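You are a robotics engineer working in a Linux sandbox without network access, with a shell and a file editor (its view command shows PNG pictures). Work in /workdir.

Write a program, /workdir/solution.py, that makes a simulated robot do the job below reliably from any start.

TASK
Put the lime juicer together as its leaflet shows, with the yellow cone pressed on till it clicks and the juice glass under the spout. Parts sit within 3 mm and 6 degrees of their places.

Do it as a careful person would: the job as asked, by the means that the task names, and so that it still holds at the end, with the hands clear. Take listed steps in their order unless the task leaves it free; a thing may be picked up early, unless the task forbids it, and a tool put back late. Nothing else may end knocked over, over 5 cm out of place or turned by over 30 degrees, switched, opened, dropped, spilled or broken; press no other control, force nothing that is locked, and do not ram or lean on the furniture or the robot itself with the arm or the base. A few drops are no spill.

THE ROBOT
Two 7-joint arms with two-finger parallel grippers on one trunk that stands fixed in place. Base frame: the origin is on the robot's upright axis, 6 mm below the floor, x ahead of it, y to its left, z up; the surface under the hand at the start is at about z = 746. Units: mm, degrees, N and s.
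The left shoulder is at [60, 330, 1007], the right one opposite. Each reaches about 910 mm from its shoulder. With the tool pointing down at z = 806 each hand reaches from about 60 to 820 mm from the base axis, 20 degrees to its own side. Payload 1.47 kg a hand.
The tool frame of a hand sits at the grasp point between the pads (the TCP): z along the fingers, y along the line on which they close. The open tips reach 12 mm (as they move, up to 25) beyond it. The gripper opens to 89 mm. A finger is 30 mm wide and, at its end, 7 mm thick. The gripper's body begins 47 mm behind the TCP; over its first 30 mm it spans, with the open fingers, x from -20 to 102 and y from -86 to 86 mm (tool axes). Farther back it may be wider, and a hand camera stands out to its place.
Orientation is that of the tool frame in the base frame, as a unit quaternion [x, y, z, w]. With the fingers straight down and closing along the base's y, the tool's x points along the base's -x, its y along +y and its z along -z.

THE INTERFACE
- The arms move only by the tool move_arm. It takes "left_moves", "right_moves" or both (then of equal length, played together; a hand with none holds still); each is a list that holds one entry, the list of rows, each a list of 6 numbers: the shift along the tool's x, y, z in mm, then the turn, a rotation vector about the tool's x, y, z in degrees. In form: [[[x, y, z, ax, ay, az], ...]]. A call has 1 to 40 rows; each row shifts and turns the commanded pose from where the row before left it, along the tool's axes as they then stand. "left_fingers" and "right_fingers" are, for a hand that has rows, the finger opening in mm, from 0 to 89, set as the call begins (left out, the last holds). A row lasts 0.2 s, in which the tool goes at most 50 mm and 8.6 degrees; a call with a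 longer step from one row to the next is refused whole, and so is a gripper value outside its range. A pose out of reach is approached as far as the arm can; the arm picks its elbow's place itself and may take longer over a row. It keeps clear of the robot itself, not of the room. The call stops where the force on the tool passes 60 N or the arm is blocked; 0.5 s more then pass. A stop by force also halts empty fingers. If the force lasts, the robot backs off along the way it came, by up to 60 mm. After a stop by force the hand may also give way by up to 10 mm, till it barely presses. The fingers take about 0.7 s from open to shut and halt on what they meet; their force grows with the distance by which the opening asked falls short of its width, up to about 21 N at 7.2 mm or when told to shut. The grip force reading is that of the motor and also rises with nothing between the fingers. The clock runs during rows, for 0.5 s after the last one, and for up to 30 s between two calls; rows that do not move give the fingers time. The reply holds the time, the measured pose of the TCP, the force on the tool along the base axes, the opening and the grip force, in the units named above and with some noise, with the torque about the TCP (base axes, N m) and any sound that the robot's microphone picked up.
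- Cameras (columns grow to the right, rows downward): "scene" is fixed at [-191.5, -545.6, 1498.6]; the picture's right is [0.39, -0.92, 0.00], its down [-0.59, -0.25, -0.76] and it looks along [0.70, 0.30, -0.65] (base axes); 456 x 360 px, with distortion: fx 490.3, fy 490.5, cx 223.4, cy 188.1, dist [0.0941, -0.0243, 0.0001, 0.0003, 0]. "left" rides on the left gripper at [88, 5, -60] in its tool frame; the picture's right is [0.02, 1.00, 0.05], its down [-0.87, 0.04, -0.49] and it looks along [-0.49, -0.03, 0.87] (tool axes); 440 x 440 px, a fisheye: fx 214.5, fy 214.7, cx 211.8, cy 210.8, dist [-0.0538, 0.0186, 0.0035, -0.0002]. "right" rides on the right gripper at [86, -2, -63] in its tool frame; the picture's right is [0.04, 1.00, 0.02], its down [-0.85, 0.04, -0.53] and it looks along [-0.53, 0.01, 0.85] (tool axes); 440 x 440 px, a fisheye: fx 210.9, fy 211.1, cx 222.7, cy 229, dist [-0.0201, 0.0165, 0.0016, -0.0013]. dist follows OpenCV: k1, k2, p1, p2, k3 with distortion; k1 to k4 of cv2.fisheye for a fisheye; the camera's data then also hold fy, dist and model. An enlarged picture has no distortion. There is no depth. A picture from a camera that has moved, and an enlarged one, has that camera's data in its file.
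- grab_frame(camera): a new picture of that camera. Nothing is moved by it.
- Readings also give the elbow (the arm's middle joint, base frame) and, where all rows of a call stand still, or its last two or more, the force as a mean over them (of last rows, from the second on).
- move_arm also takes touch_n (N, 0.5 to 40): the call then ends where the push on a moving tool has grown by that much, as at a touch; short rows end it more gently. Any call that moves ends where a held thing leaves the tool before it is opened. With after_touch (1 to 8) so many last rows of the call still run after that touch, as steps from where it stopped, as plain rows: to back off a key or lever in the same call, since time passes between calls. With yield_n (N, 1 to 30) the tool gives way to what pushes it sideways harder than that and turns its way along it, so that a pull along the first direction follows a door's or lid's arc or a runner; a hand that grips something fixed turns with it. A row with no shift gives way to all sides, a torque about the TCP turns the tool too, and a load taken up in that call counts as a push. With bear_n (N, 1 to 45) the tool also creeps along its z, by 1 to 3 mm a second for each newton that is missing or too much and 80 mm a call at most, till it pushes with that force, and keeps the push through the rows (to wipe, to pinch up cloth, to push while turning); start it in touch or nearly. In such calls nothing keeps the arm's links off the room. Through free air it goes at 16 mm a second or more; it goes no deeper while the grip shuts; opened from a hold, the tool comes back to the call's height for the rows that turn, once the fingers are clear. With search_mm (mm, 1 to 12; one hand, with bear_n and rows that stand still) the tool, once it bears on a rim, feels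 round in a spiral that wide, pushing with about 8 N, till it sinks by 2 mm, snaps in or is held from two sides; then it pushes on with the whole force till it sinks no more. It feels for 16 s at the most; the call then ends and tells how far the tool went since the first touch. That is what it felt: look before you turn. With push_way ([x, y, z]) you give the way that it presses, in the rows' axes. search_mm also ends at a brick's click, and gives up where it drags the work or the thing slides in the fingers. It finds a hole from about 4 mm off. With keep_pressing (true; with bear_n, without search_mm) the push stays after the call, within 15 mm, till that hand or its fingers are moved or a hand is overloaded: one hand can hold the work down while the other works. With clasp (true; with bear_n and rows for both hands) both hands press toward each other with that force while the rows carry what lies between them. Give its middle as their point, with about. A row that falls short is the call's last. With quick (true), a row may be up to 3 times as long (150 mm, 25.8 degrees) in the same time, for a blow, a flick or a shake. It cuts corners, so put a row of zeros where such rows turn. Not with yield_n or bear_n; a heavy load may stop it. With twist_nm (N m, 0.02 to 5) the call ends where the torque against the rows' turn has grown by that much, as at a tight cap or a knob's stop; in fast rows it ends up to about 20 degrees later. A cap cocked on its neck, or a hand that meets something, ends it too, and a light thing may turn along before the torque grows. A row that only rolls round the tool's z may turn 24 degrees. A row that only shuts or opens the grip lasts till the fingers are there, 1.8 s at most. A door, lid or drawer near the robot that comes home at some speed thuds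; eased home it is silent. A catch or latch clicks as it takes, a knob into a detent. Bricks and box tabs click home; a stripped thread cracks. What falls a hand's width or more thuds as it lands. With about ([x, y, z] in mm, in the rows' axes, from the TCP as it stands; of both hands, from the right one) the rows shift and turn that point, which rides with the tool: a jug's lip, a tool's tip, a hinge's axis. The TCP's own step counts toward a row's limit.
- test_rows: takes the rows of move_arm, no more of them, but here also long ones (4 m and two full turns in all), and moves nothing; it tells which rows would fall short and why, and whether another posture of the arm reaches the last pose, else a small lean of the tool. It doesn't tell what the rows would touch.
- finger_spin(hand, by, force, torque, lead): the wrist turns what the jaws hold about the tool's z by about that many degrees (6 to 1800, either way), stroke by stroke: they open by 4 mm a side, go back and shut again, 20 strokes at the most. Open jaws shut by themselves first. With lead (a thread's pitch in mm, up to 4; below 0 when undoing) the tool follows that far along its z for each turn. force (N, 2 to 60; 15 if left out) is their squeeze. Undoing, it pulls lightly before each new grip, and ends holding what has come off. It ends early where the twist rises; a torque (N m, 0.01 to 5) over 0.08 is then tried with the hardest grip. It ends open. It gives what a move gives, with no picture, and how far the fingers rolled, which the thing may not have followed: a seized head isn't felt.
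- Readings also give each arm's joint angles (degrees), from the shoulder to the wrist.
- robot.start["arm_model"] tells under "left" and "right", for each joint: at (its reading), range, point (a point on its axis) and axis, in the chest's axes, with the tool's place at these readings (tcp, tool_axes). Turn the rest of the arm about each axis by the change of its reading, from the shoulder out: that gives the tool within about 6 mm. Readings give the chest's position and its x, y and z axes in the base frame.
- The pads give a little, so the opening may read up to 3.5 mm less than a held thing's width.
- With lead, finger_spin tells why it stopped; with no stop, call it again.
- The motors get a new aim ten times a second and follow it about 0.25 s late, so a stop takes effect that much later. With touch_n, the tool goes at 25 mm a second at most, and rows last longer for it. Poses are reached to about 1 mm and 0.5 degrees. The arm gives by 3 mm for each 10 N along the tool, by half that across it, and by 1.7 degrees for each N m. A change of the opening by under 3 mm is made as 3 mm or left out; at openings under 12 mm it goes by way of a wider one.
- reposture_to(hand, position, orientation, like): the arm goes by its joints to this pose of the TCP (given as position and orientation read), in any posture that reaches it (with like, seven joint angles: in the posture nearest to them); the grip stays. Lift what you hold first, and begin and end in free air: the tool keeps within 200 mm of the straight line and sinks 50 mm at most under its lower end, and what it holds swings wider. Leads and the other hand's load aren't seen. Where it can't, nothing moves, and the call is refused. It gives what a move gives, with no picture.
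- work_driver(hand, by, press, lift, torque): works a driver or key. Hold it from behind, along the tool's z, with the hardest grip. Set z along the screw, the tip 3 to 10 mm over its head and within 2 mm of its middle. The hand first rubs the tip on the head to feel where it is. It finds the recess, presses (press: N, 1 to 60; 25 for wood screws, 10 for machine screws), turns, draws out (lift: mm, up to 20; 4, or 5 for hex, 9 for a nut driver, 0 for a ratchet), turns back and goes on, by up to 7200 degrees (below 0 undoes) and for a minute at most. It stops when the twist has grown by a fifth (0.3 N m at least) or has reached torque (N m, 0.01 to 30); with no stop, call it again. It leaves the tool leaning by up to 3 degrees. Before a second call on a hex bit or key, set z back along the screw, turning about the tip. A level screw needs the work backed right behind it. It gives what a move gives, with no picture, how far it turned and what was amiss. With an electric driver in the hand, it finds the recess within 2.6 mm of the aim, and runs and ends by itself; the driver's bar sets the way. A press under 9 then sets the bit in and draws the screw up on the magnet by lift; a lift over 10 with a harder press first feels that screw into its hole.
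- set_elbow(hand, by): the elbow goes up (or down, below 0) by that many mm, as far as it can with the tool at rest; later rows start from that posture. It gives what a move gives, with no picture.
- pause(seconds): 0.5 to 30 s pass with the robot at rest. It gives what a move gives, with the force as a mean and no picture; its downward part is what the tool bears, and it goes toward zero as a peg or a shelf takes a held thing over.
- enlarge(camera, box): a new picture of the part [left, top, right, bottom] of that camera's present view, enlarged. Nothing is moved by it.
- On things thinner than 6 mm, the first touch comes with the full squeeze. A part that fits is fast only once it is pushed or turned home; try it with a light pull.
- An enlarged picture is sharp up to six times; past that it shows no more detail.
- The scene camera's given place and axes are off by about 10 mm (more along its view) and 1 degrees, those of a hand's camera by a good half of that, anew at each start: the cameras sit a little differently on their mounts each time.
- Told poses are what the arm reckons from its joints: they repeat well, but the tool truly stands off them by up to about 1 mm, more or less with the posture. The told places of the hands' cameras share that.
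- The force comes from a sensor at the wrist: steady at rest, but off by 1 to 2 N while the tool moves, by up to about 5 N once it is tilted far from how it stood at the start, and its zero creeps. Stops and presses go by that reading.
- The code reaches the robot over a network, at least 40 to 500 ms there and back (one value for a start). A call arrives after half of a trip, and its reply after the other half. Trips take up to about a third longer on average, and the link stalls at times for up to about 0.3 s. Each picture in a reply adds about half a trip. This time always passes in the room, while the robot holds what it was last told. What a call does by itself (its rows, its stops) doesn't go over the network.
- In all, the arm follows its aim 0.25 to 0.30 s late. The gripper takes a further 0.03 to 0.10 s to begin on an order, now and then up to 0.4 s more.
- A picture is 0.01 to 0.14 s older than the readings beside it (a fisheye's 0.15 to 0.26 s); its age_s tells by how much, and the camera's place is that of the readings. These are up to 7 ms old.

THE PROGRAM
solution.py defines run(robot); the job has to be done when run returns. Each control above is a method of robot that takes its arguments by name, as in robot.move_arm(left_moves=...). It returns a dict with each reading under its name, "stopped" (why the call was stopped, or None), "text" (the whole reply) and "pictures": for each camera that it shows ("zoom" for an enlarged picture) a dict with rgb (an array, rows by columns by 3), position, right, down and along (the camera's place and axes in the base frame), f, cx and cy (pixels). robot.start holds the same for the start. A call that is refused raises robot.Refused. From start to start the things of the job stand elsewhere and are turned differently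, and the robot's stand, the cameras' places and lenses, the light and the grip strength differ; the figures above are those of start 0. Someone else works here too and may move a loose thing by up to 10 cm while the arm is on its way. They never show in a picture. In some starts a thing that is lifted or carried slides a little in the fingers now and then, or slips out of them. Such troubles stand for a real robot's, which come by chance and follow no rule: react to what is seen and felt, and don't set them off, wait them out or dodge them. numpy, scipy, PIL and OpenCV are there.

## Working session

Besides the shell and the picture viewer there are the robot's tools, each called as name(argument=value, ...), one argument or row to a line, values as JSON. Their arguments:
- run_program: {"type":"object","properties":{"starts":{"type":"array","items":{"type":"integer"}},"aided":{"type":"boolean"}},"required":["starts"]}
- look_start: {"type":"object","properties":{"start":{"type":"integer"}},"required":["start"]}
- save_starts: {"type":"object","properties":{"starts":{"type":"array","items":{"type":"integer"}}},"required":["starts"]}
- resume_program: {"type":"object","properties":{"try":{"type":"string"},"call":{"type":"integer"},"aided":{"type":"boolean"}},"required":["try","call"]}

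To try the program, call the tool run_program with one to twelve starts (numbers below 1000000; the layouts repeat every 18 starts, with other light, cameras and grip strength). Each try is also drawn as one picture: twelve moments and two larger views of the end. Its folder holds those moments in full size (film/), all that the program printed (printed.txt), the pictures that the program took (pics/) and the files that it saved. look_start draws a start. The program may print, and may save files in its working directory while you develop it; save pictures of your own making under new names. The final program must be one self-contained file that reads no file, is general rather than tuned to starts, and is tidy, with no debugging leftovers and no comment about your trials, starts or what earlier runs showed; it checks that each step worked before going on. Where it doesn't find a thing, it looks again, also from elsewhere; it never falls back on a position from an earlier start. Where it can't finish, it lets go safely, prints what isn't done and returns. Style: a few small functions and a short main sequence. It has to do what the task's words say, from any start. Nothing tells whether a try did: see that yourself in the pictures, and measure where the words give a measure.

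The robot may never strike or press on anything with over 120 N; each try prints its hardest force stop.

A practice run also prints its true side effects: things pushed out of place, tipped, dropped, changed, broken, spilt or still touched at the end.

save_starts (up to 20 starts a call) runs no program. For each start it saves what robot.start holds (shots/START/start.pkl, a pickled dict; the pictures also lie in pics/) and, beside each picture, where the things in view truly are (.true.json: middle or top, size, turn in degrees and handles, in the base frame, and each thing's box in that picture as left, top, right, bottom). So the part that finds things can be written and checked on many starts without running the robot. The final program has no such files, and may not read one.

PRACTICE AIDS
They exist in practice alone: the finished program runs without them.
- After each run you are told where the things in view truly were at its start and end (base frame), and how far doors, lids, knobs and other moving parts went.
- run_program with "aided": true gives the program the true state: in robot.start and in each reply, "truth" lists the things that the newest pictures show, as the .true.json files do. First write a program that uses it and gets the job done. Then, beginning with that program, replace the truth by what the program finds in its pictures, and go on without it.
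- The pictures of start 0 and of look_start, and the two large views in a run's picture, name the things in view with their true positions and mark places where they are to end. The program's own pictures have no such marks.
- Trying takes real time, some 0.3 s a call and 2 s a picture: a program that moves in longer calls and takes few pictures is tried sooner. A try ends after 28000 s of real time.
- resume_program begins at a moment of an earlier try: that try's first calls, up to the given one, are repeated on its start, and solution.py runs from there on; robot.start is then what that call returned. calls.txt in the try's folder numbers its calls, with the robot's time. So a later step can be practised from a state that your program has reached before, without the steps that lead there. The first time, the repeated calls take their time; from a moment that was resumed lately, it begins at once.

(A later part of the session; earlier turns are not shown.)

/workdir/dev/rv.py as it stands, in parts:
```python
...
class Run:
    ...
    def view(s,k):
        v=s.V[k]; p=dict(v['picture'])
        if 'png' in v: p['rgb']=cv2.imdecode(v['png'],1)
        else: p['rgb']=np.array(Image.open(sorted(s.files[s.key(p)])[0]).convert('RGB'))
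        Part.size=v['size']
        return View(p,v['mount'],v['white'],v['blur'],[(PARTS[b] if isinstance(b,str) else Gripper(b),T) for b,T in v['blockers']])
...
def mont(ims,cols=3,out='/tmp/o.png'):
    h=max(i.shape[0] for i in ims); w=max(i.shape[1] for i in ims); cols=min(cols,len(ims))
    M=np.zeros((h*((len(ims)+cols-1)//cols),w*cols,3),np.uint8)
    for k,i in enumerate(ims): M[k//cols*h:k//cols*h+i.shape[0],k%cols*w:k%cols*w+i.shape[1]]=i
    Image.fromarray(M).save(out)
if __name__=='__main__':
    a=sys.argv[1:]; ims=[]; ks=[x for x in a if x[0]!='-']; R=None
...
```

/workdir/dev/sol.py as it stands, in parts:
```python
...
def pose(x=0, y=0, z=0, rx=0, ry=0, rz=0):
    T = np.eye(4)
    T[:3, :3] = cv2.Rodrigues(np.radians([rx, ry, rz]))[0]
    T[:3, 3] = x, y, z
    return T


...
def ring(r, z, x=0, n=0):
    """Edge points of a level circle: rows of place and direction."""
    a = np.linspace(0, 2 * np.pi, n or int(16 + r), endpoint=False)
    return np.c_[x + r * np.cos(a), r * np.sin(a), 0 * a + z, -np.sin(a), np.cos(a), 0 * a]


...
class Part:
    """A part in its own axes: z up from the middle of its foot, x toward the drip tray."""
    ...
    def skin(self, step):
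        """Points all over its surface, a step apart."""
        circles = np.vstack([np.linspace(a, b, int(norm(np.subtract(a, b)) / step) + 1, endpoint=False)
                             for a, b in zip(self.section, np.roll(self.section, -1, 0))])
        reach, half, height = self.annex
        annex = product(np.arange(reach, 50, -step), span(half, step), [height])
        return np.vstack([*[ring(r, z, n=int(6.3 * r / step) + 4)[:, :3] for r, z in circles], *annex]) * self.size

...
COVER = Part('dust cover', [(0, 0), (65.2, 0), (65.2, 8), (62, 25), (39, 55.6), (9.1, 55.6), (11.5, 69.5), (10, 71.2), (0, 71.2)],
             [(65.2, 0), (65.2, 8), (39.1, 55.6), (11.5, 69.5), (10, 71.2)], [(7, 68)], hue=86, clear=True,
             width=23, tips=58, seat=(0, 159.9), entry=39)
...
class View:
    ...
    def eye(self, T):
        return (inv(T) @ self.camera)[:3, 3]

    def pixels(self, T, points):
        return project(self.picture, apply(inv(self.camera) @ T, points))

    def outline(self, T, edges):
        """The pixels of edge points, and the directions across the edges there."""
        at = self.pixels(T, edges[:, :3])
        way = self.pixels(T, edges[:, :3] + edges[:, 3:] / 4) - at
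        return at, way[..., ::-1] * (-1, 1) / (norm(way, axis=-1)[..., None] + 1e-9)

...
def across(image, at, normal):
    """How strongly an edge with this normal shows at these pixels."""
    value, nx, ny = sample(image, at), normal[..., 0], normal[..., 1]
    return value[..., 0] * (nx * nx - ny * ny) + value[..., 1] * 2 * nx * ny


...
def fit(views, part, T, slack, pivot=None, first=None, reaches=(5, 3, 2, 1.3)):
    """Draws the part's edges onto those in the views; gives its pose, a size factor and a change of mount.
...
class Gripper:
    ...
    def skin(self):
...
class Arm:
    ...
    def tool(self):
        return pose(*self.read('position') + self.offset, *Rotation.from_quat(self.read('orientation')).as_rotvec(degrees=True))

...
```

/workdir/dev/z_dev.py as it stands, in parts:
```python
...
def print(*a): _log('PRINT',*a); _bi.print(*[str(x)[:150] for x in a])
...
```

```bash
cd /workdir && grep -v '   mv' runs/016_start5/log.txt | cut -c1-200 | sed -n '14,135p'
```

```text
[43 88s]  search pulp sieve  v12.. 0.66 cpu 3 [650.5 -69.9 740.9] h5.5 t0.0 ERR [-0.5  0.1  0. ] yaw 0.0 truetilt 0
[43 88s]  search juice bowl  v12.. 0.65 cpu 6 [613.9 171.4 740.9] h79.0 t0.0 ERR [-0.1 -0.1 -0.1] yaw -0.0 truetilt 0
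[43 88s]  search orange cone  v12.. 0.84 cpu 1 [ 463.5 -159.8  740.9] h5.5 t0.0 ERR [-0.5  0.2 -0.1] yaw 0.0 truetilt 0
[43 88s]  search yellow cone  v12.. 0.75 cpu 2 [609.7 352.5 740.9] h5.5 t0.0 ERR [-0.3 -0.5 -0.6] yaw 0.0 truetilt 0
[43 88s]  search drip cup  v12.. 0.81 cpu 1 [426.5 -77.7 740.9] h5.5 t0.0 ERR [-0.5  0.3 -0.2] yaw 0.0 truetilt 0
[43 88s]  search dust cover  v12.. 0.70 cpu 5 [439.1 271.  740.9] h5.5 t0.0 ERR [ 1.1  0.  -0. ] yaw 0.0 truetilt 0
[43 88s]  search drive spindle  v12.. 0.55 cpu 2 [445.9 159.2 740.9] h5.5 t0.0 ERR [1.9 0.2 6.5] yaw -0.5 truetilt 0
[43 88s]  search drip grid  v12.. 0.58 cpu 2 [ 686.2 -216.   740.9] h89.5 t0.0 ERR [ 0.2 -1.  -0.1] yaw 0.5 truetilt 0
[43 88s]  search juice glass  v12.. 0.43 cpu 3 [ 556.2 -190.   740.9] h5.5 t0.0 ERR [ 1.2 -1.  -0.2] yaw 0.0 truetilt 0
[43 88s] PLAN drip cup left | psi -86 lean 0 str 472 | psi -132 lean 0 str 442 crowd [0. 0.]
[46 119s]  spot drip cup v16 score 0.97 [426.8 -78.1 740.9] h5.5 t0.0 ERR [-0.2 -0.1 -0.2] yaw 0.0 truetilt 0
[52 130s]  spot juicer base v17 score 0.78 [573.7  42.4 740.9] h-168.8 t0.0 ERR [ 0.  -0.1 -0.1] yaw 0.2 truetilt 0
[54 132s]  in_hand drip cup v18 slid/firm/used [0.85, 0.84, 0.84] change [ 0.7  0.  -0.3  0.   0.   0. ] [477.1  23.5 776.4] h-28.7 t0.2 ERR [-0.9 -0.5  0.3] yaw 0.0 truetilt 0
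[56 135s]  lowered drip cup tries 1 [ 0.8 -0.5  3.9]
[59 139s]  spot drip cup v19 score 0.92 [478.7  23.  746.9] h-28.7 t0.2 ERR [-0.3 -0.  -0.2] yaw 0.0 truetilt 0
[59 139s]  seated drip cup [-0.9  0.9 -0. ] t0.2
[59 139s] PLAN drip grid right | psi 59 lean 7 str 578 | psi 131 lean 7 str 451 crowd [0. 0.]
[64 149s]  spot drip grid v20 score 0.93 [ 686.4 -216.5  740.9] h89.1 t0.0 ERR [ 0.4 -1.5 -0.1] yaw 0.1 truetilt 0
[64 149s]  spot drip grid v20 score 0.93 [ 686.4 -216.5  740.9] h89.1 t0.0 ERR [ 0.4 -1.5 -0.1] yaw 0.1 truetilt 0
[70 162s]  spot drip cup v21 score 0.91 [479.   23.6 746.9] h-28.7 t0.2 ERR [-0.   0.6 -0.2] yaw 0.0 truetilt 0
[72 163s]  in_hand drip grid v22 slid/firm/used [0.84, 0.85, 0.85] change [-0.9  0.6  0.1 -0.1 -0.2 -0. ] [478.4  24.8 784.4] h-168.7 t0.4 ERR [ 1.3  0.8 -0.6] yaw 0.3 truetilt 0
[74 168s]  lowered drip grid tries 1 [-1.2  0.4  4. ]
[77 171s]  spot drip grid v23 score 0.87 [477.5  23.6 751. ] h-169.0 t0.1 ERR [ 1.5  0.6 -0.1] yaw 0.0 truetilt 0
[77 171s]  spot drip grid v23 score 0.87 [477.5  23.6 751. ] h-169.0 t0.2 ERR [ 1.5  0.6 -0. ] yaw -0.0 truetilt 0
[77 171s]  seated drip grid [0.2 0.  0. ] t0.2
[77 171s] PLAN drive spindle left | psi 19 lean 0 str 347 | psi 31 lean 0 str 529 crowd [0. 0.]
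[82 180s]  spot drive spindle v24 score 0.63 [446.7 159.2 740.9] h5.5 t0.0 ERR [2.7 0.2 6.4] yaw -0.5 truetilt 0
[88 193s]  spot juicer base v25 score 0.96 [573.3  42.7 740.9] h-168.5 t0.0 ERR [-0.3  0.2 -0.2] yaw 0.5 truetilt 0
[90 195s] SLID drive spindle v26 slid/firm/used [0.74, 0.55, 0.72] change [-2.3  0.3  6.4  0.3 -0.2  2.2] [570.5  42.7 871.6] h9.2 t0.4 ERR [0.7 0.6 0.2] yaw -2.8 truetilt 0
[94 200s]  in_hand drive spindle v27 slid/firm/used [0.7, 0.68, 0.68] change [ 0.1 -0.1 -0.4 -0.1  0.1 -0. ] [573.1  42.4 867. ] h11.5 t0.1 ERR [1.  0.4 0.5] yaw -2.5 truetilt 0
[96 204s]  lowered drive spindle tries 2 [2.6 0.1 6.5]
[99 208s]  spot drive spindle v28 score 0.78 [573.2  42.8 842.1] h11.4 t0.0 ERR [ 0.2 -0.2 -0.3] yaw -2.6 truetilt 0
[99 208s]  seated drive spindle [ 0.2  0.  -0. ] t0.0
[99 208s] PLAN juice glass right | psi -10 lean 0 str 442 | psi -9 lean 0 str 477 crowd [0.  0.5]
[104 217s]  spot juice glass v29 score 0.71 [ 554.9 -189.   740.9] h5.5 t0.0 ERR [-0.1  0.  -0.2] yaw 0.0 truetilt 0
[110 230s]  spot drip grid v30 score 0.84 [476.4  23.1 751. ] h-168.8 t0.2 ERR [ 0.4  0.1 -0. ] yaw 0.2 truetilt 0
[112 232s]  in_hand juice glass v31 slid/firm/used [0.49, 0.46, 0.46] change [ 0.4  0.   0.3  0.1 -0.  -0. ] [478.5  23.5 786.8] h31.3 t0.2 ERR [ 0.6 -0.5 -0.3] yaw 0.0 truetilt 0
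[114 236s]  lowered juice glass tries 1 [ 0.4  0.9 -0.1]
[117 239s]  spot juice glass v32 score 0.44 [477.8  24.2 764.9] h31.3 t0.1 ERR [ 0.9  0.2 -0.2] yaw 0.0 truetilt 0
[117 239s]  seated juice glass [-0.3 -0.5  0. ] t0.1
[117 239s] PLAN juice bowl left | psi -45 lean 0 str 500 | psi 81 lean 0 str 528 crowd [0. 0.]
[122 247s]  spot juice bowl v33 score 0.91 [613.7 172.1 740.9] h79.0 t0.0 ERR [-0.3  0.5 -0.1] yaw -0.0 truetilt 0
[128 262s]  spot juicer base v34 score 0.88 [573.1  42.5 740.9] h-168.9 t0.0 ERR [-0.6  0.  -0.2] yaw 0.1 truetilt 0
[130 264s] SLID juice bowl v35 slid/firm/used [0.68, 0.57, 0.68] change [-0.2 -0.6  1.5  0.   1.5 -0. ] [573.4  43.3 923.1] h-168.7 t1.3 ERR [ 0.5  0.  -0.9] yaw 4.3 truetilt 1
[134 273s]  in_hand juice bowl v36 slid/firm/used [0.68, 0.67, 0.67] change [ 0.8 -0.2 -0.1  0.  -0.1 -0. ] [574.3  43.4 913. ] h-168.8 t0.4 ERR [0.8 0.5 0. ] yaw 4.2 truetilt 0
[136 280s]  lowered juice bowl tries 2 [ 0.3 -1.8  1.3]
[139 284s]  spot juice bowl v37 score 0.83 [573.6  41.2 855.7] h-168.6 t0.1 ERR [ 1.   0.3 -0.3] yaw 4.4 truetilt 0
[139 284s]  seated juice bowl [ 0.1  1.7 -0. ] t0.1
[139 284s] PLAN pulp sieve right | psi -13 lean 0 str 554 | psi -9 lean 0 str 571 crowd [0. 0.]
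[144 293s]  spot pulp sieve v38 score 0.88 [650.5 -69.6 740.9] h5.5 t0.0 ERR [-0.5  0.4  0. ] yaw 0.0 truetilt 0
[150 304s]  spot juice bowl v39 score 0.82 [573.4  41.3 855.7] h-168.6 t0.1 ERR [ 0.8  0.4 -0.3] yaw 4.4 truetilt 0
[152 306s]  in_hand pulp sieve v40 slid/firm/used [0.83, 0.83, 0.83] change [-0.  -0.1  0.1 -0.   0.  -0. ] [573.6  43.1 924.4] h21.4 t0.1 ERR [-0.4  0.1 -0.5] yaw 0.0 truetilt 0
[154 312s]  lowered pulp sieve tries 1 [ 0.5 -0.3 -0.3]
[157 315s]  spot pulp sieve v41 score 0.86 [574.1  41.6 880.9] h21.4 t0.0 ERR [ 0.1 -0.4  0. ] yaw 0.0 truetilt 0
[157 315s]  seated pulp sieve [-0.4  1.4  0. ] t0.0
[157 315s] PLAN yellow cone left | psi 3 lean 0 str 474 | psi 1 lean 0 str 536 crowd [0. 0.]
[162 325s]  spot yellow cone v42 score 0.92 [609.4 353.5 740.9] h5.5 t0.0 ERR [-0.6  0.5 -0.6] yaw 0.0 truetilt 0
[168 339s]  spot drive spindle v43 score 0.56 [573.2  42.7 842.1] h11.4 t0.0 ERR [ 0.2  0.7 -0.4] yaw -2.6 truetilt 0
[170 341s]  in_hand yellow cone v44 slid/firm/used [0.72, 0.7, 0.7] change [ 0.4 -0.3 -0.2 -0.   0.   0. ] [574.5  42.  925.6] h-28.8 t0.5 ERR [0.3 0.1 0.1] yaw 0.0 truetilt 0
[172 346s]  lowered yellow cone tries 1 [-0.6 -0.4  1. ]
[175 349s]  spot yellow cone v45 score 0.82 [572.2  42.6 888.9] h-28.8 t0.0 ERR [-0.8  0.6 -1.6] yaw 0.0 truetilt 0
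[175 349s]  seated yellow cone [ 1.2  0.  -0. ] t0.0
[178 354s] EVENT ['heard: snap', 'touch']
[179 357s] PLAN orange cone left | psi 16 lean 0 str 559 | psi 21 lean 0 str 536 crowd [0.  1.5]
[183 362s]  spot orange cone v46 score 0.96 [ 463.4 -160.5  740.9] h5.5 t0.0 ERR [-0.6 -0.5 -0.1] yaw 0.0 truetilt 0
[189 377s]  spot yellow cone v47 score 0.77 [573.1  42.3 888.9] h-28.8 t0.0 ERR [ 0.1  0.3 -0.6] yaw 0.0 truetilt 0
[191 378s]  in_hand orange cone v48 slid/firm/used [0.78, 0.79, 0.79] change [-0.5  0.   0.1  0.   0.   0. ] [572.8  43.2 950. ] h31.1 t0.0 ERR [-0.2  0.2 -1. ] yaw 0.0 truetilt 1
[193 385s]  lowered orange cone tries 1 [ 1.  -0.  -1.1]
[196 388s]  spot orange cone v49 score 0.78 [574.6  42.5 892.2] h31.1 t0.0 ERR [ 0.6 -0.5  0.2] yaw 0.0 truetilt 0
[196 388s]  seated orange cone [-1.1  0.6 -0. ] t0.0
[196 388s] PLAN dust cover left | psi 4 lean 0 str 314 | psi 1 lean 0 str 560 crowd [0. 0.]
[200 396s]  spot dust cover v50 score 0.78 [438.5 271.7 740.9] h5.5 t0.0 ERR [ 0.5  0.7 -0. ] yaw 0.0 truetilt 0
[206 408s]  spot pulp sieve v51 score 0.76 [574.3  42.1 880.9] h21.4 t0.0 ERR [0.3 0.1 0. ] yaw 0.0 truetilt 0
[208 410s] SLID dust cover v52 slid/firm/used [0.7, 0.65, 0.7] change [ 3.7 -0.3 -2.5 -0.1 -2.4  0. ] [573.9  42.9 966.4] h-18.7 t2.4 ERR [ 2.2 -0.8  2.5] yaw 0.0 truetilt 0
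[212 419s] SLID dust cover v53 slid/firm/used [0.74, 0.68, 0.74] change [ 3.2 -0.1 -1.8  0.2 -5.2 -0. ] [571.   44.5 954.6] h-18.6 t5.2 ERR [ 2.9 -1.1  4.6] yaw 0.0 truetilt 0
[216 427s] SLID dust cover v54 slid/firm/used [0.8, 0.68, 0.8] change [-3.1 -0.2  0.2 -0.1 -1.8  0. ] [569.1  45.3 952.2] h-18.6 t2.1 ERR [ 1.3 -0.4  4.3] yaw 0.0 truetilt 1
[220 435s] SLID dust cover v55 slid/firm/used [0.81, 0.75, 0.81] change [-1.   0.1  1.3  0.  -1.4  0. ] [572.   42.8 950.4] h-18.7 t1.2 ERR [ 1.5 -0.7  2.4] yaw 0.0 truetilt 1
[224 443s] SLID dust cover v56 slid/firm/used [0.8, 0.79, 0.79] change [ 0.3  0.1 -1.5  0.  -0.1 -0. ] [572.6  43.4 954. ] h-18.8 t0.2 ERR [ 2.5 -0.7  4.1] yaw 0.0 truetilt 1
[228 451s]  in_hand dust cover v57 slid/firm/used [0.8, 0.76, 0.76] change [ 0.5 -0.5 -1.3  0.1 -0.3 -0. ] [573.1  42.8 953.3] h-18.8 t0.4 ERR [ 2.2 -0.5  5.4] yaw 0.0 truetilt 0
[232 459s] SLID dust cover v58 slid/firm/used [0.81, 0.72, 0.81] change [-0.7  0.3  2.9 -0.1 -1.6  0. ] [571.5  43.8 948.5] h-18.7 t1.8 ERR [ 1.6 -0.5  2.6] yaw 0.0 truetilt 0
[236 466s]  in_hand dust cover v59 slid/firm/used [0.8, 0.8, 0.8] change [ 0.1  0.2 -0.4  0.  -0.1  0. ] [573.5  42.2 952.8] h-18.6 t0.3 ERR [ 1.7 -0.8  2.9] yaw 0.0 truetilt 1
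[240 474s]  in_hand dust cover v60 slid/firm/used [0.8, 0.8, 0.8] change [-0.  -0.3 -0.7  0.  -0.2 -0. ] [573.1  43.5 952.5] h-18.7 t0.6 ERR [ 2.2 -0.9  3.5] yaw 0.0 truetilt 1
[244 482s]  in_hand dust cover v61 slid/firm/used [0.8, 0.8, 0.8] change [ 0.3 -0.2 -0.7 -0.  -0.2 -0. ] [572.4  41.8 952.9] h-18.6 t0.2 ERR [ 2.5 -0.2  4. ] yaw 0.0 truetilt 1
[248 490s]  in_hand dust cover v62 slid/firm/used [0.8, 0.8, 0.8] change [ 0.3  0.4 -0.7 -0.  -0.2 -0. ] [574.2  42.8 952.4] h-18.7 t0.3 ERR [ 2.3 -0.   4.5] yaw 0.0 truetilt 1
[252 498s]  in_hand dust cover v63 slid/firm/used [0.8, 0.77, 0.77] change [ 0.7  0.2 -1.3  0.  -0.1 -0. ] [575.2  41.3 954.1] h-18.7 t0.3 ERR [ 2.1 -0.8  6.2] yaw 0.0 truetilt 1
[259 518s] PRINT Setback: the dust cover does not go into its seat.
[269 534s]  search pulp sieve  v64.. 0.89 cpu 1 [571.8  43.5 880.9] h21.4 t0.0 ERR [-0.2  0.5  0. ] yaw 0.0 truetilt 0
[269 534s]  seated juice glass [-1.4 -1.1  0. ] t0.1
[269 534s]  seated orange cone [-1.9  1.2 -0. ] t0.0
[269 534s] INSPECT [('juice glass', [-0.07, 0.31, 0.43, 0.46]), ('pulp sieve', [-0.01, 0.11, 0.12, 0.12]), ('orange cone', [0.82, 0.86, 0.86, 0.87])]
[277 549s]  search dust cover  v68.. 0.92 cpu 2 [439.3 272.1 740.9] h0.0 t0.0 ERR [ 0.3  0.1 -0. ] yaw 0.0 truetilt 0
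[277 549s] PLAN dust cover left | psi -1 lean 0 str 314 | psi 1 lean 0 str 559 crowd [0. 0.]
[280 557s]  spot dust cover v72 score 0.77 [438.3 272.2 740.9] h0.0 t0.0 ERR [-0.7  0.2  0. ] yaw 0.0 truetilt 0
[286 569s]  spot pulp sieve v73 score 0.77 [571.8  43.9 880.9] h22.2 t0.0 ERR [-0.2  0.9  0. ] yaw 0.0 truetilt 0
[288 571s] SLID dust cover v74 slid/firm/used [0.7, 0.64, 0.7] change [ 3.7 -0.4 -2.8 -0.1 -2.1  0. ] [572.7  43.4 966.1] h-17.7 t2.1 ERR [ 1.9 -0.2  2.1] yaw 0.0 truetilt 0
[292 580s]  in_hand dust cover v75 slid/firm/used [0.71, 0.71, 0.71] change [-0.1 -0.3 -0.7 -0.  -0.4  0. ] [570.3  44.2 952.9] h-17.7 t0.6 ERR [1.7 0.  3. ] yaw 0.0 truetilt 0
[296 588s]  in_hand dust cover v76 slid/firm/used [0.72, 0.71, 0.71] change [ 0.2  0.3 -0.2 -0.1 -0.2  0. ] [570.6  43.7 951.9] h-17.7 t0.4 ERR [ 1.9 -0.3  2.9] yaw 0.0 truetilt 1
[300 596s] SLID dust cover v77 slid/firm/used [0.74, 0.68, 0.74] change [ 1.2  0.2  0.6 -0.1 -2.7  0. ] [569.9  44.5 951.6] h-17.6 t2.9 ERR [ 2.5 -0.5  2.6] yaw 0.0 truetilt 1
[304 604s]  in_hand dust cover v78 slid/firm/used [0.78, 0.74, 0.74] change [-0.5  0.  -0.8 -0.1 -0.3  0. ] [569.4  45.1 952.3] h-17.7 t0.6 ERR [ 1.8 -1.1  3.4] yaw 0.0 truetilt 1
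[308 611s]  in_hand dust cover v79 slid/firm/used [0.77, 0.73, 0.73] change [ 0.1 -0.2 -0.9 -0.  -0.2  0. ] [569.5  43.1 953.5] h-17.7 t0.5 ERR [ 1.8 -0.   4.5] yaw 0.0 truetilt 1
[312 619s] SLID dust cover v80 slid/firm/used [0.77, 0.72, 0.77] change [ 0.3 -0.   1.4 -0.2 -0.9  0. ] [570.7  45.1 951.2] h-17.7 t1.0 ERR [ 2.1 -0.3  3.3] yaw 0.0 truetilt 2
[316 627s]  in_hand dust cover v81 slid/firm/used [0.8, 0.76, 0.76] change [-0.4 -0.1 -1.1  0.1 -0.3 -0. ] [570.   43.9 952.5] h-17.7 t0.5 ERR [ 2.2 -0.4  3.6] yaw 0.0 truetilt 1
[320 635s]  in_hand dust cover v82 slid/firm/used [0.78, 0.76, 0.76] change [ 0.1  0.1 -0.9 -0.1 -0.2  0. ] [570.5  45.4 952.6] h-17.8 t0.6 ERR [ 1.9 -0.6  4.6] yaw 0.0 truetilt 1
[324 643s] SLID dust cover v83 slid/firm/used [0.79, 0.73, 0.79] change [ 0.6  0.1  1.6 -0.1 -2.1  0. ] [568.9  44.  950. ] h-17.7 t2.2 ERR [ 2.1 -0.6  3. ] yaw 0.0 truetilt 1
[328 650s]  in_hand dust cover v84 slid/firm/used [0.81, 0.8, 0.8] change [-0.2 -0.2 -1.   0.  -0.1  0. ] [571.8  44.3 953.1] h-17.8 t0.3 ERR [ 2.9 -0.8  4.1] yaw 0.0 truetilt 2
[332 658s]  in_hand dust cover v85 slid/firm/used [0.81, 0.78, 0.78] change [ 0.3  0.2 -0.9 -0.  -0.   0. ] [573.   42.4 953.7] h-17.8 t0.1 ERR [ 2.  -0.6  5.7] yaw 0.0 truetilt 2
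[339 678s] PRINT Setback: the dust cover does not go into its seat.
[349 695s]  search pulp sieve  v86.. 0.90 cpu 2 [571.6  44.1 880.9] h22.2 t0.0 ERR [0.6 0.1 0. ] yaw 0.0 truetilt 0
[349 695s]  seated juice glass [-1.7 -1.1  0. ] t0.1
[349 695s]  seated orange cone [-1.7  1.2 -0. ] t0.0
[349 695s] INSPECT [('juice glass', [-0.05, 0.31, 0.44, 0.45]), ('pulp sieve', [-0.07, -0.04, 0.08, 0.12]), ('orange cone', [0.84, 0.85, 0.86, 0.87])]
[357 707s]  search dust cover  v90.. 0.91 cpu 2 [439.2 272.7 740.9] h0.0 t0.0 ERR [ 0.2  0.7 -0. ] yaw 0.0 truetilt 0
[357 707s] PLAN dust cover left | psi -1 lean 0 str 314 | psi 1 lean 0 str 559 crowd [0. 0.]
[360 716s]  spot dust cover v94 score 0.77 [438.7 273.1 740.9] h0.0 t0.0 ERR [-0.3  1.1 -0. ] yaw 0.0 truetilt 0
[366 728s]  spot pulp sieve v95 score 0.77 [571.6  44.5 880.9] h22.2 t0.0 ERR [0.6 0.5 0. ] yaw 0.0 truetilt 0
[368 730s] SLID dust cover v96 slid/firm/used [0.69, 0.63, 0.69] change [ 3.5 -0.3 -2.9 -0.3 -2.2 -0. ] [573.3  43.3 966.4] h-17.4 t2.1 ERR [ 1.5 -0.1  2.4] yaw 0.0 truetilt 0
[370 736s]  lowered dust cover tries 1 [ 0.6  0.2 -0.5]
[373 740s]  spot dust cover v97 score 0.80 [569.8  45.4 902.9] h-17.4 t1.2 ERR [ 0.4 -0.  -0. ] yaw 0.0 truetilt 0
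[373 740s] UNSEATED dust cover [ 1.9 -2.   0. ] t1.2
[373 740s] PRINT Setback: the dust cover sits off its place.
[382 754s]  search pulp sieve  v98.. 0.39 cpu 2 [571.5  43.4 880.9] h22.2 t0.0 ERR [ 0.5 -0.6  0. ] yaw 0.0 truetilt 0
[382 754s]  seated juice glass [-1.4 -1.1  0. ] t0.1
```

```bash
cd /workdir && sed -n '/PLAN drip cup/,/UNSEATED/p' runs/016_start3/log.txt | grep -E "mv|lowered" | cut -c1-75 | head -64; python3 dev/rv.py 16_5:52 61 97
```

```text
[26 89s]    mv r rep [390.9, -353.5, 954.6] F [-0.6, -0.6, 0.1] o 88.8 j [4
[27 91s]    mv r 6 [391.3, -355.1, 825.7] F [-0.1, -0.3, 0.1] o 74.0 j [49,
[29 93s]    mv r 2 [389.0, -352.5, 800.9] F [-0.4, -0.4, 0.3] o 74.0 j [51,
[30 95s]    mv r 8 [389.5, -352.0, 782.5] F [0.0, -0.5, -0.3] o 74.0 j [52,
[31 98s]    mv r 3 [389.7, -352.0, 782.6] F [-0.4, -0.5, 0.5] o 57.6 j [52,
[32 100s]    mv r 6 [390.0, -352.0, 808.2] F [-0.1, -0.7, -0.5] o 57.6 j [4
[33 104s]    mv r 16 [508.7, -307.5, 863.0] F [-0.5, -0.7, -0.5] o 57.6 j [
[35 106s]    mv r 4 [508.9, -307.3, 816.4] F [-0.2, -0.5, -0.4] o 57.6 j [6
[37 109s]    mv r 3 [508.3, -307.0, 799.0] F [-0.6, -0.7, -0.4] o 57.6 j [5
[38 111s]    mv r 6 [508.8, -306.9, 788.3] F [-0.2, -0.7, -0.3] o 57.6 j [5
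[38 111s]  lowered drip cup tries 1 [-0.1  1.  -0.2]
[39 112s]    mv r 3 [508.8, -306.9, 788.3] F [-0.3, -0.6, -0.4] o 70.8 j [5
[40 114s]    mv r 5 [508.0, -306.3, 824.3] F [0.3, -1.0, -0.1] o 70.8 j [60
[42 117s]    mv r 6 [507.5, -305.5, 955.2] F [-1.0, -0.7, 0.0] o 70.8 j [68
[43 120s]    mv r rep [435.3, -610.0, 954.7] F [0.1, -1.2, -0.5] o 70.8 j [
[44 122s]    mv r 6 [435.2, -609.5, 825.2] F [-0.5, -0.8, 0.0] o 66.0 j [-1
[46 124s]    mv r 2 [434.7, -608.4, 800.5] F [0.0, -0.5, -0.4] o 66.0 j [-1
[47 126s]    mv r 7 [435.0, -608.9, 783.1] F [-0.6, -0.8, 0.0] o 66.0 j [-1
[48 128s]    mv r 3 [435.0, -608.9, 783.5] F [-0.3, -0.7, 0.0] o 49.6 j [-1
[49 130s]    mv r 6 [434.8, -608.4, 809.1] F [-0.6, -0.7, -0.2] o 49.6 j [-
[50 135s]    mv r 18 [509.3, -307.7, 867.9] F [-0.1, -0.9, -0.1] o 49.6 j [
[52 137s]    mv r 4 [509.3, -307.4, 826.7] F [-0.6, -0.9, -0.2] o 49.6 j [0
[54 139s]    mv r 3 [509.1, -306.4, 809.4] F [-0.6, -0.9, -0.3] o 49.6 j [0
[55 142s]    mv r 8 [509.5, -306.3, 797.2] F [-0.4, -0.6, 0.8] o 49.6 j [0,
[55 142s]  lowered drip grid tries 1 [0.6 0.8 3.9]
[56 143s]    mv r 3 [509.4, -306.3, 797.2] F [-0.7, -0.7, 0.1] o 63.2 j [0,
[57 145s]    mv r 4 [508.7, -306.3, 831.5] F [-0.5, -0.5, -0.2] o 63.2 j [0
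[59 148s]    mv r 6 [507.9, -306.6, 954.4] F [0.0, -1.1, -0.5] o 63.2 j [0,
[60 150s]    mv r rep [550.4, -224.4, 954.7] F [-0.4, -0.8, 0.0] o 63.2 j [
[61 153s]    mv r 5 [549.8, -222.9, 872.4] F [-0.3, -0.6, 0.2] o 31.2 j [8,
[63 155s]    mv r 2 [548.7, -217.4, 847.5] F [-0.6, -0.5, 0.0] o 31.2 j [9,
[64 160s]    mv r 20 [548.6, -217.0, 799.5] F [0.0, -0.3, -0.2] o 31.2 j [9
[65 161s]    mv r 3 [548.6, -217.1, 799.5] F [-0.3, -0.1, -0.1] o 15.2 j [9
[66 163s]    mv r 6 [548.3, -216.7, 824.0] F [-0.3, -1.1, -0.5] o 15.2 j [8
[67 167s]    mv r 13 [573.6, -379.8, 972.9] F [0.0, -0.9, 0.2] o 15.2 j [-2
[69 169s]    mv r 3 [574.0, -380.0, 933.3] F [-0.4, -0.8, -0.2] o 15.2 j [-
[71 171s]    mv r 3 [572.3, -375.1, 921.9] F [-0.6, -0.8, -0.1] o 15.2 j [-
[72 174s]    mv r 9 [573.0, -375.8, 904.2] F [-0.9, -0.4, 0.4] o 15.2 j [-2
[72 174s]  lowered drive spindle tries 1 [-1.1  3.1  6. ]
[73 176s]    mv r 3 [573.0, -375.8, 904.3] F [-0.7, -0.2, -0.1] o 28.4 j [-
[74 178s]    mv r 7 [573.2, -375.8, 969.8] F [-0.8, -0.5, 0.2] o 28.4 j [-2
[76 180s]    mv r 2 [572.9, -376.0, 994.3] F [-0.7, -0.8, -0.1] o 28.4 j [-
[77 182s]    mv r rep [379.0, -519.2, 993.2] F [-1.0, -0.5, -0.2] o 28.4 j 
[78 184s]    mv r 6 [379.5, -519.3, 878.3] F [-0.4, -0.8, -0.1] o 66.4 j [1
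[80 186s]    mv r 2 [379.4, -517.9, 853.6] F [-0.7, -0.5, 0.1] o 66.4 j [12
[81 190s]    mv r 15 [379.8, -517.8, 818.7] F [-0.4, -0.8, -0.1] o 66.4 j [
[82 191s]    mv r 3 [380.0, -517.9, 819.1] F [-0.8, -0.7, 0.3] o 50.0 j [14
[83 194s]    mv r 6 [379.4, -518.4, 844.2] F [-0.5, -0.5, -0.3] o 50.0 j [1
[84 198s]    mv r 16 [509.2, -309.5, 917.0] F [0.1, -1.1, -0.1] o 50.0 j [2
[86 200s]    mv r 4 [508.8, -309.3, 863.6] F [-0.4, -0.6, -0.5] o 50.0 j [2
[88 202s]    mv r 3 [510.3, -307.0, 846.3] F [-0.8, -0.7, -0.2] o 50.0 j [2
[89 204s]    mv r 4 [510.6, -307.0, 842.1] F [-0.4, -0.6, 0.9] o 50.0 j [26
[89 204s]  lowered juice glass tries 1 [-0.2  1.  -0.4]
[90 206s]    mv r 3 [510.5, -307.0, 842.1] F [-0.5, -0.6, -0.1] o 62.8 j [2
[91 208s]    mv r 6 [510.3, -307.6, 895.5] F [-0.3, -0.1, -0.1] o 62.8 j [2
```

View /tmp/o.png

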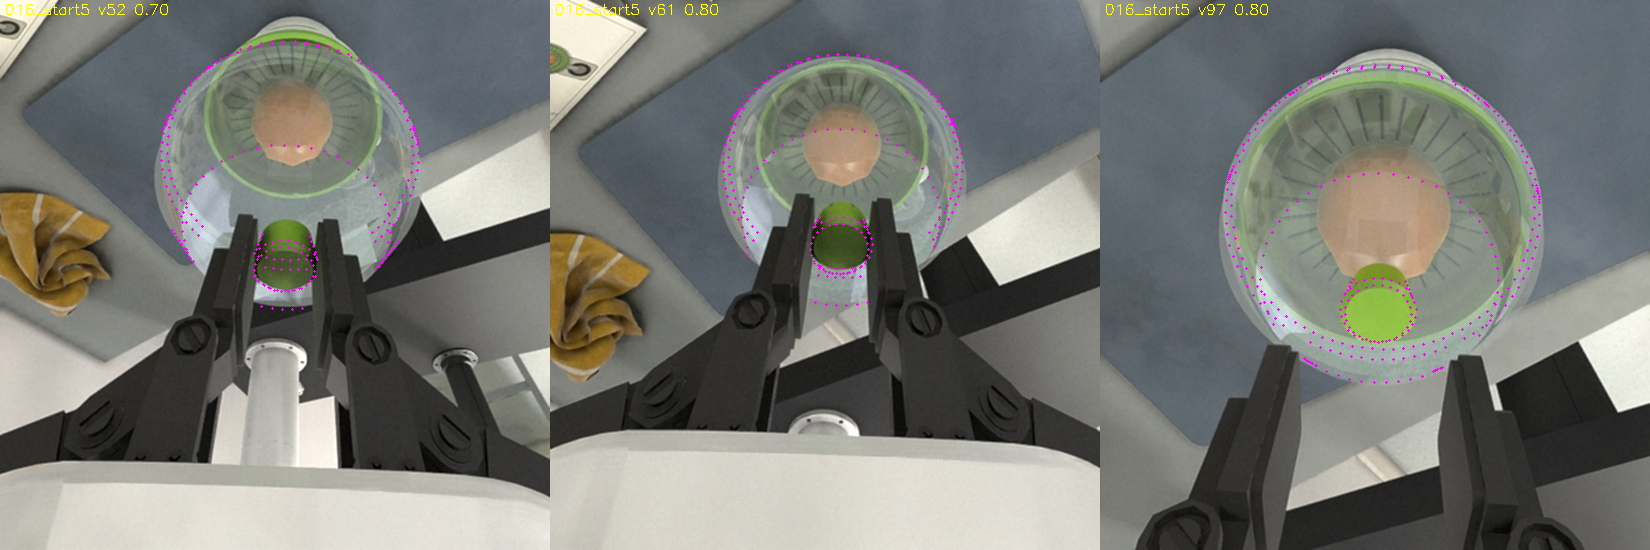

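```bash
cd /workdir/dev && cat rings.py; cat > t1.py <<'E'
from rv import *
R=Run('16_5')
ims=[]
for k in (50,68,69,70):
    v=R.view(k); T=[u for u in R.V[k]['uses'] if u[0]=='dust cover'][-1][1]
    c=v.pixels(T,np.array([[0,0,30.]]))[0]; e=v.pixels(T,COVER.skin(6)); h=abs(e-c).max()+8
    M=np.float32([[400/h,0,400-400/h*c[0]],[0,400/h,400-400/h*c[1]]])
    im=cv2.warpAffine(v.picture['rgb'],M,(800,800),flags=cv2.INTER_CUBIC).astype(float)
    lo,hi=np.percentile(im[250:550,250:550],[3,97]); ims.append(np.uint8(np.clip((im-lo)/(hi-lo)*200+30,0,255)))
    print(k,v.eye(T))
mont(ims[:2],2)
E
python3 t1.py
```

```text
"""per-ring residuals (dr,dz) over logged views of all runs"""
from rv import *
TS=[1.0,.983,.972,.987,1.0,1.012,.956,1.01,.972,1.008,.973,1.002,.956,.989,1.007,.946,.972,.95]
import collections,re
res=collections.defaultdict(list); first=int(sys.argv[1]); only=sys.argv[2:]
for d in sorted(glob.glob('/workdir/runs/*/views.pkl')):
    r,st=map(int,re.findall(r'(\d+)_start(\d+)',d)[0])
    if r<first: continue
    R=Run(f'{r}_{st}')
    for k,v in enumerate(R.V):
        if not v['uses'] or v['picture'].get('model')=='fisheye' or np.allclose(v['mount'],np.eye(4)): continue
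        name,T,sc=v['uses'][-1]; part=PARTS[name]
        if sc<.4 or (only and name.split()[0] not in only and name.split()[1] not in only): continue
        if abs(T[2,3]-v['truth']['juicer base']['foot_top_z'][0])>9: continue
        view=R.view(k); Part.size=TS[st%18]
        T=fit([view],part,T,(2,2,0,0,0,2 if part.period>90 else 0))[0]
        for c in part.rings:
            e=ring(*c,n=120)*Part.size; e0=e
            eye=view.eye(T); ok=~part.holds(sight_lines(e[:,:3],eye,130)).any(1)
            for b,at in view.blockers:
                if b is not part: ok&=~b.holds(apply(inv(at)@T,sight_lines(e[:,:3],eye,norm(eye)))).any(1)
            px=view.pixels(T,e[:,:3]); ok&=((px>3)&(px<436)).all(1); e=e[ok]
            if len(e)<20: continue
            aim,n,w=nearest_edges(view,T,e,2.5); p=view.pixels(T,e[:,:3]); r0=((aim-p)*n).sum(1)
            rad=e[:,:3]*(1,1,0)/norm(e[:,:2],axis=1)[:,None]
            J=np.c_[((view.pixels(T,e[:,:3]+rad*.1)-p)*n).sum(1),((view.pixels(T,e[:,:3]+(0,0,.1))-p)*n).sum(1)]*10
            x=np.zeros(2)
            for _ in range(6):
                ww=w/(1+((r0-J@x)/.7)**2); x=np.linalg.solve((J.T*ww)@J+np.eye(2),J.T@(ww*r0))
            res[name,c].append([*x,np.mean(w*(abs(r0-J@x)<.7))])
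for (n,c),a in res.items(): a=np.array(a); print(n,c,len(a),'dr dz inl',np.median(a,0).round(2),'sd',a.std(0).round(2)[:2])
50 [ 88.74326599 -14.80929057 201.45167827]
68 [-155.52782029   45.46236499  352.76583544]
69 [-31.893436    28.14833715 352.86310159]
70 [-13.93002911 152.37013085 352.6710262 ]
```

View /tmp/o.png

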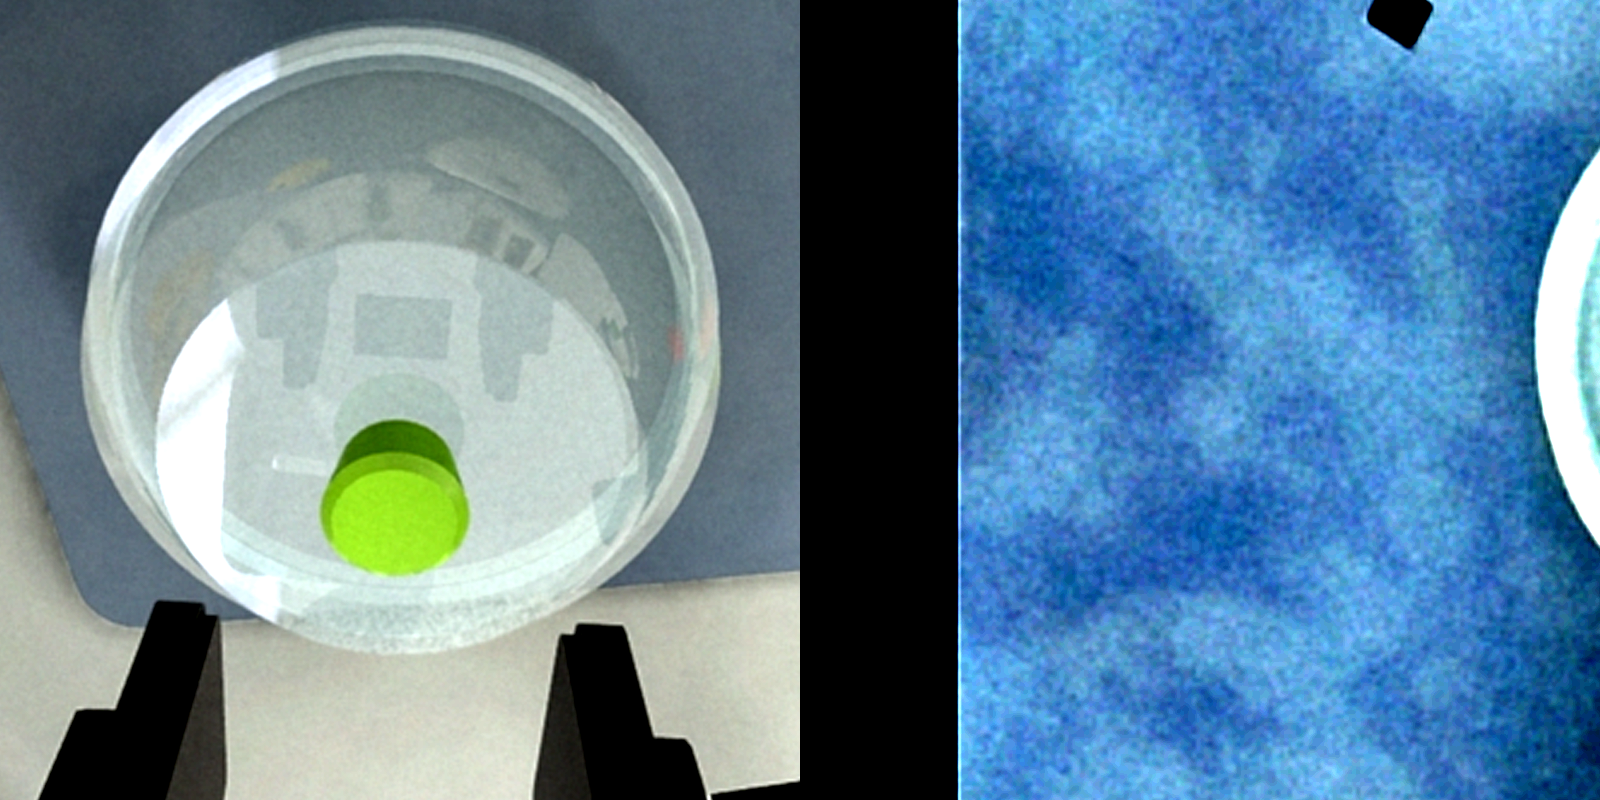

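```bash
cd /workdir/dev && cat > hough.py <<'E'
from rv import *
def hough(items,part,rs,zs):
    H=[]
    for v,T in items:
        M=np.zeros((len(zs),len(rs)))
        for i,z in enumerate(zs):
            e=np.array([ring(r,z,n=90) for r in rs])*Part.size
            E=e.reshape(-1,6); at,n=v.outline(T,E)
            g=np.sqrt(np.maximum(across(v.slope,at.reshape(len(rs),90,2),n.reshape(len(rs),90,2)),0))
            M[i]=np.minimum(g/.015,1).mean(1)
        H.append(M)
    return np.array(H)
def show(M,rs,zs,part,sc=3):
    im=np.uint8(np.clip((M-np.median(M))/(M.max()-np.median(M)),0,1)*255)[::-1]
    im=cv2.cvtColor(cv2.resize(im,None,fx=sc,fy=sc,interpolation=cv2.INTER_CUBIC),cv2.COLOR_GRAY2RGB)
    f=lambda r,z:(int(((r-rs[0])/(rs[1]-rs[0])+.5)*sc),int((len(zs)-.5-(z-zs[0])/(zs[1]-zs[0]))*sc))
    for r in range(0,80,10): cv2.putText(im,str(r),(f(r,0)[0]-8,im.shape[0]-3),0,.4,(255,255,0))
    for z in range(0,80,10):
        cv2.putText(im,str(z),(0,f(0,z)[1]+4),0,.4,(255,255,0))
        for r in range(0,80,10): cv2.circle(im,f(r,z),1,(255,255,0),-1)
    for p in part.section: cv2.circle(im,f(*p),3,(255,0,255),1)
    return im
if __name__=='__main__':
    R=Run('16_5')
    vs=[R.view(k) for k in (68,69,70,71,72)]
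    T=fit(vs[:4],COVER,pose(439.3,272.1,740.9),(2,2))[0]; print(T[:3,3])
    items=[(v,fit([v],COVER,T,(1,1))[0]) for v in vs]
    for k in (52,74):
        v=R.view(k); tool,held=R.V[k]['hand']; items.append((v,tool@held))
    rs=np.arange(5,72,.25); zs=np.arange(-3,75,.25)
    H=hough(items,COVER,rs,zs)
    mont([show(H[:5].mean(0),rs,zs,COVER),show(H[[0,1,2,3,4,4,5,6]].mean(0),rs,zs,COVER)],2)
E
python3 hough.py
```

```text
[439.31995322 272.11253918 740.9       ]
```

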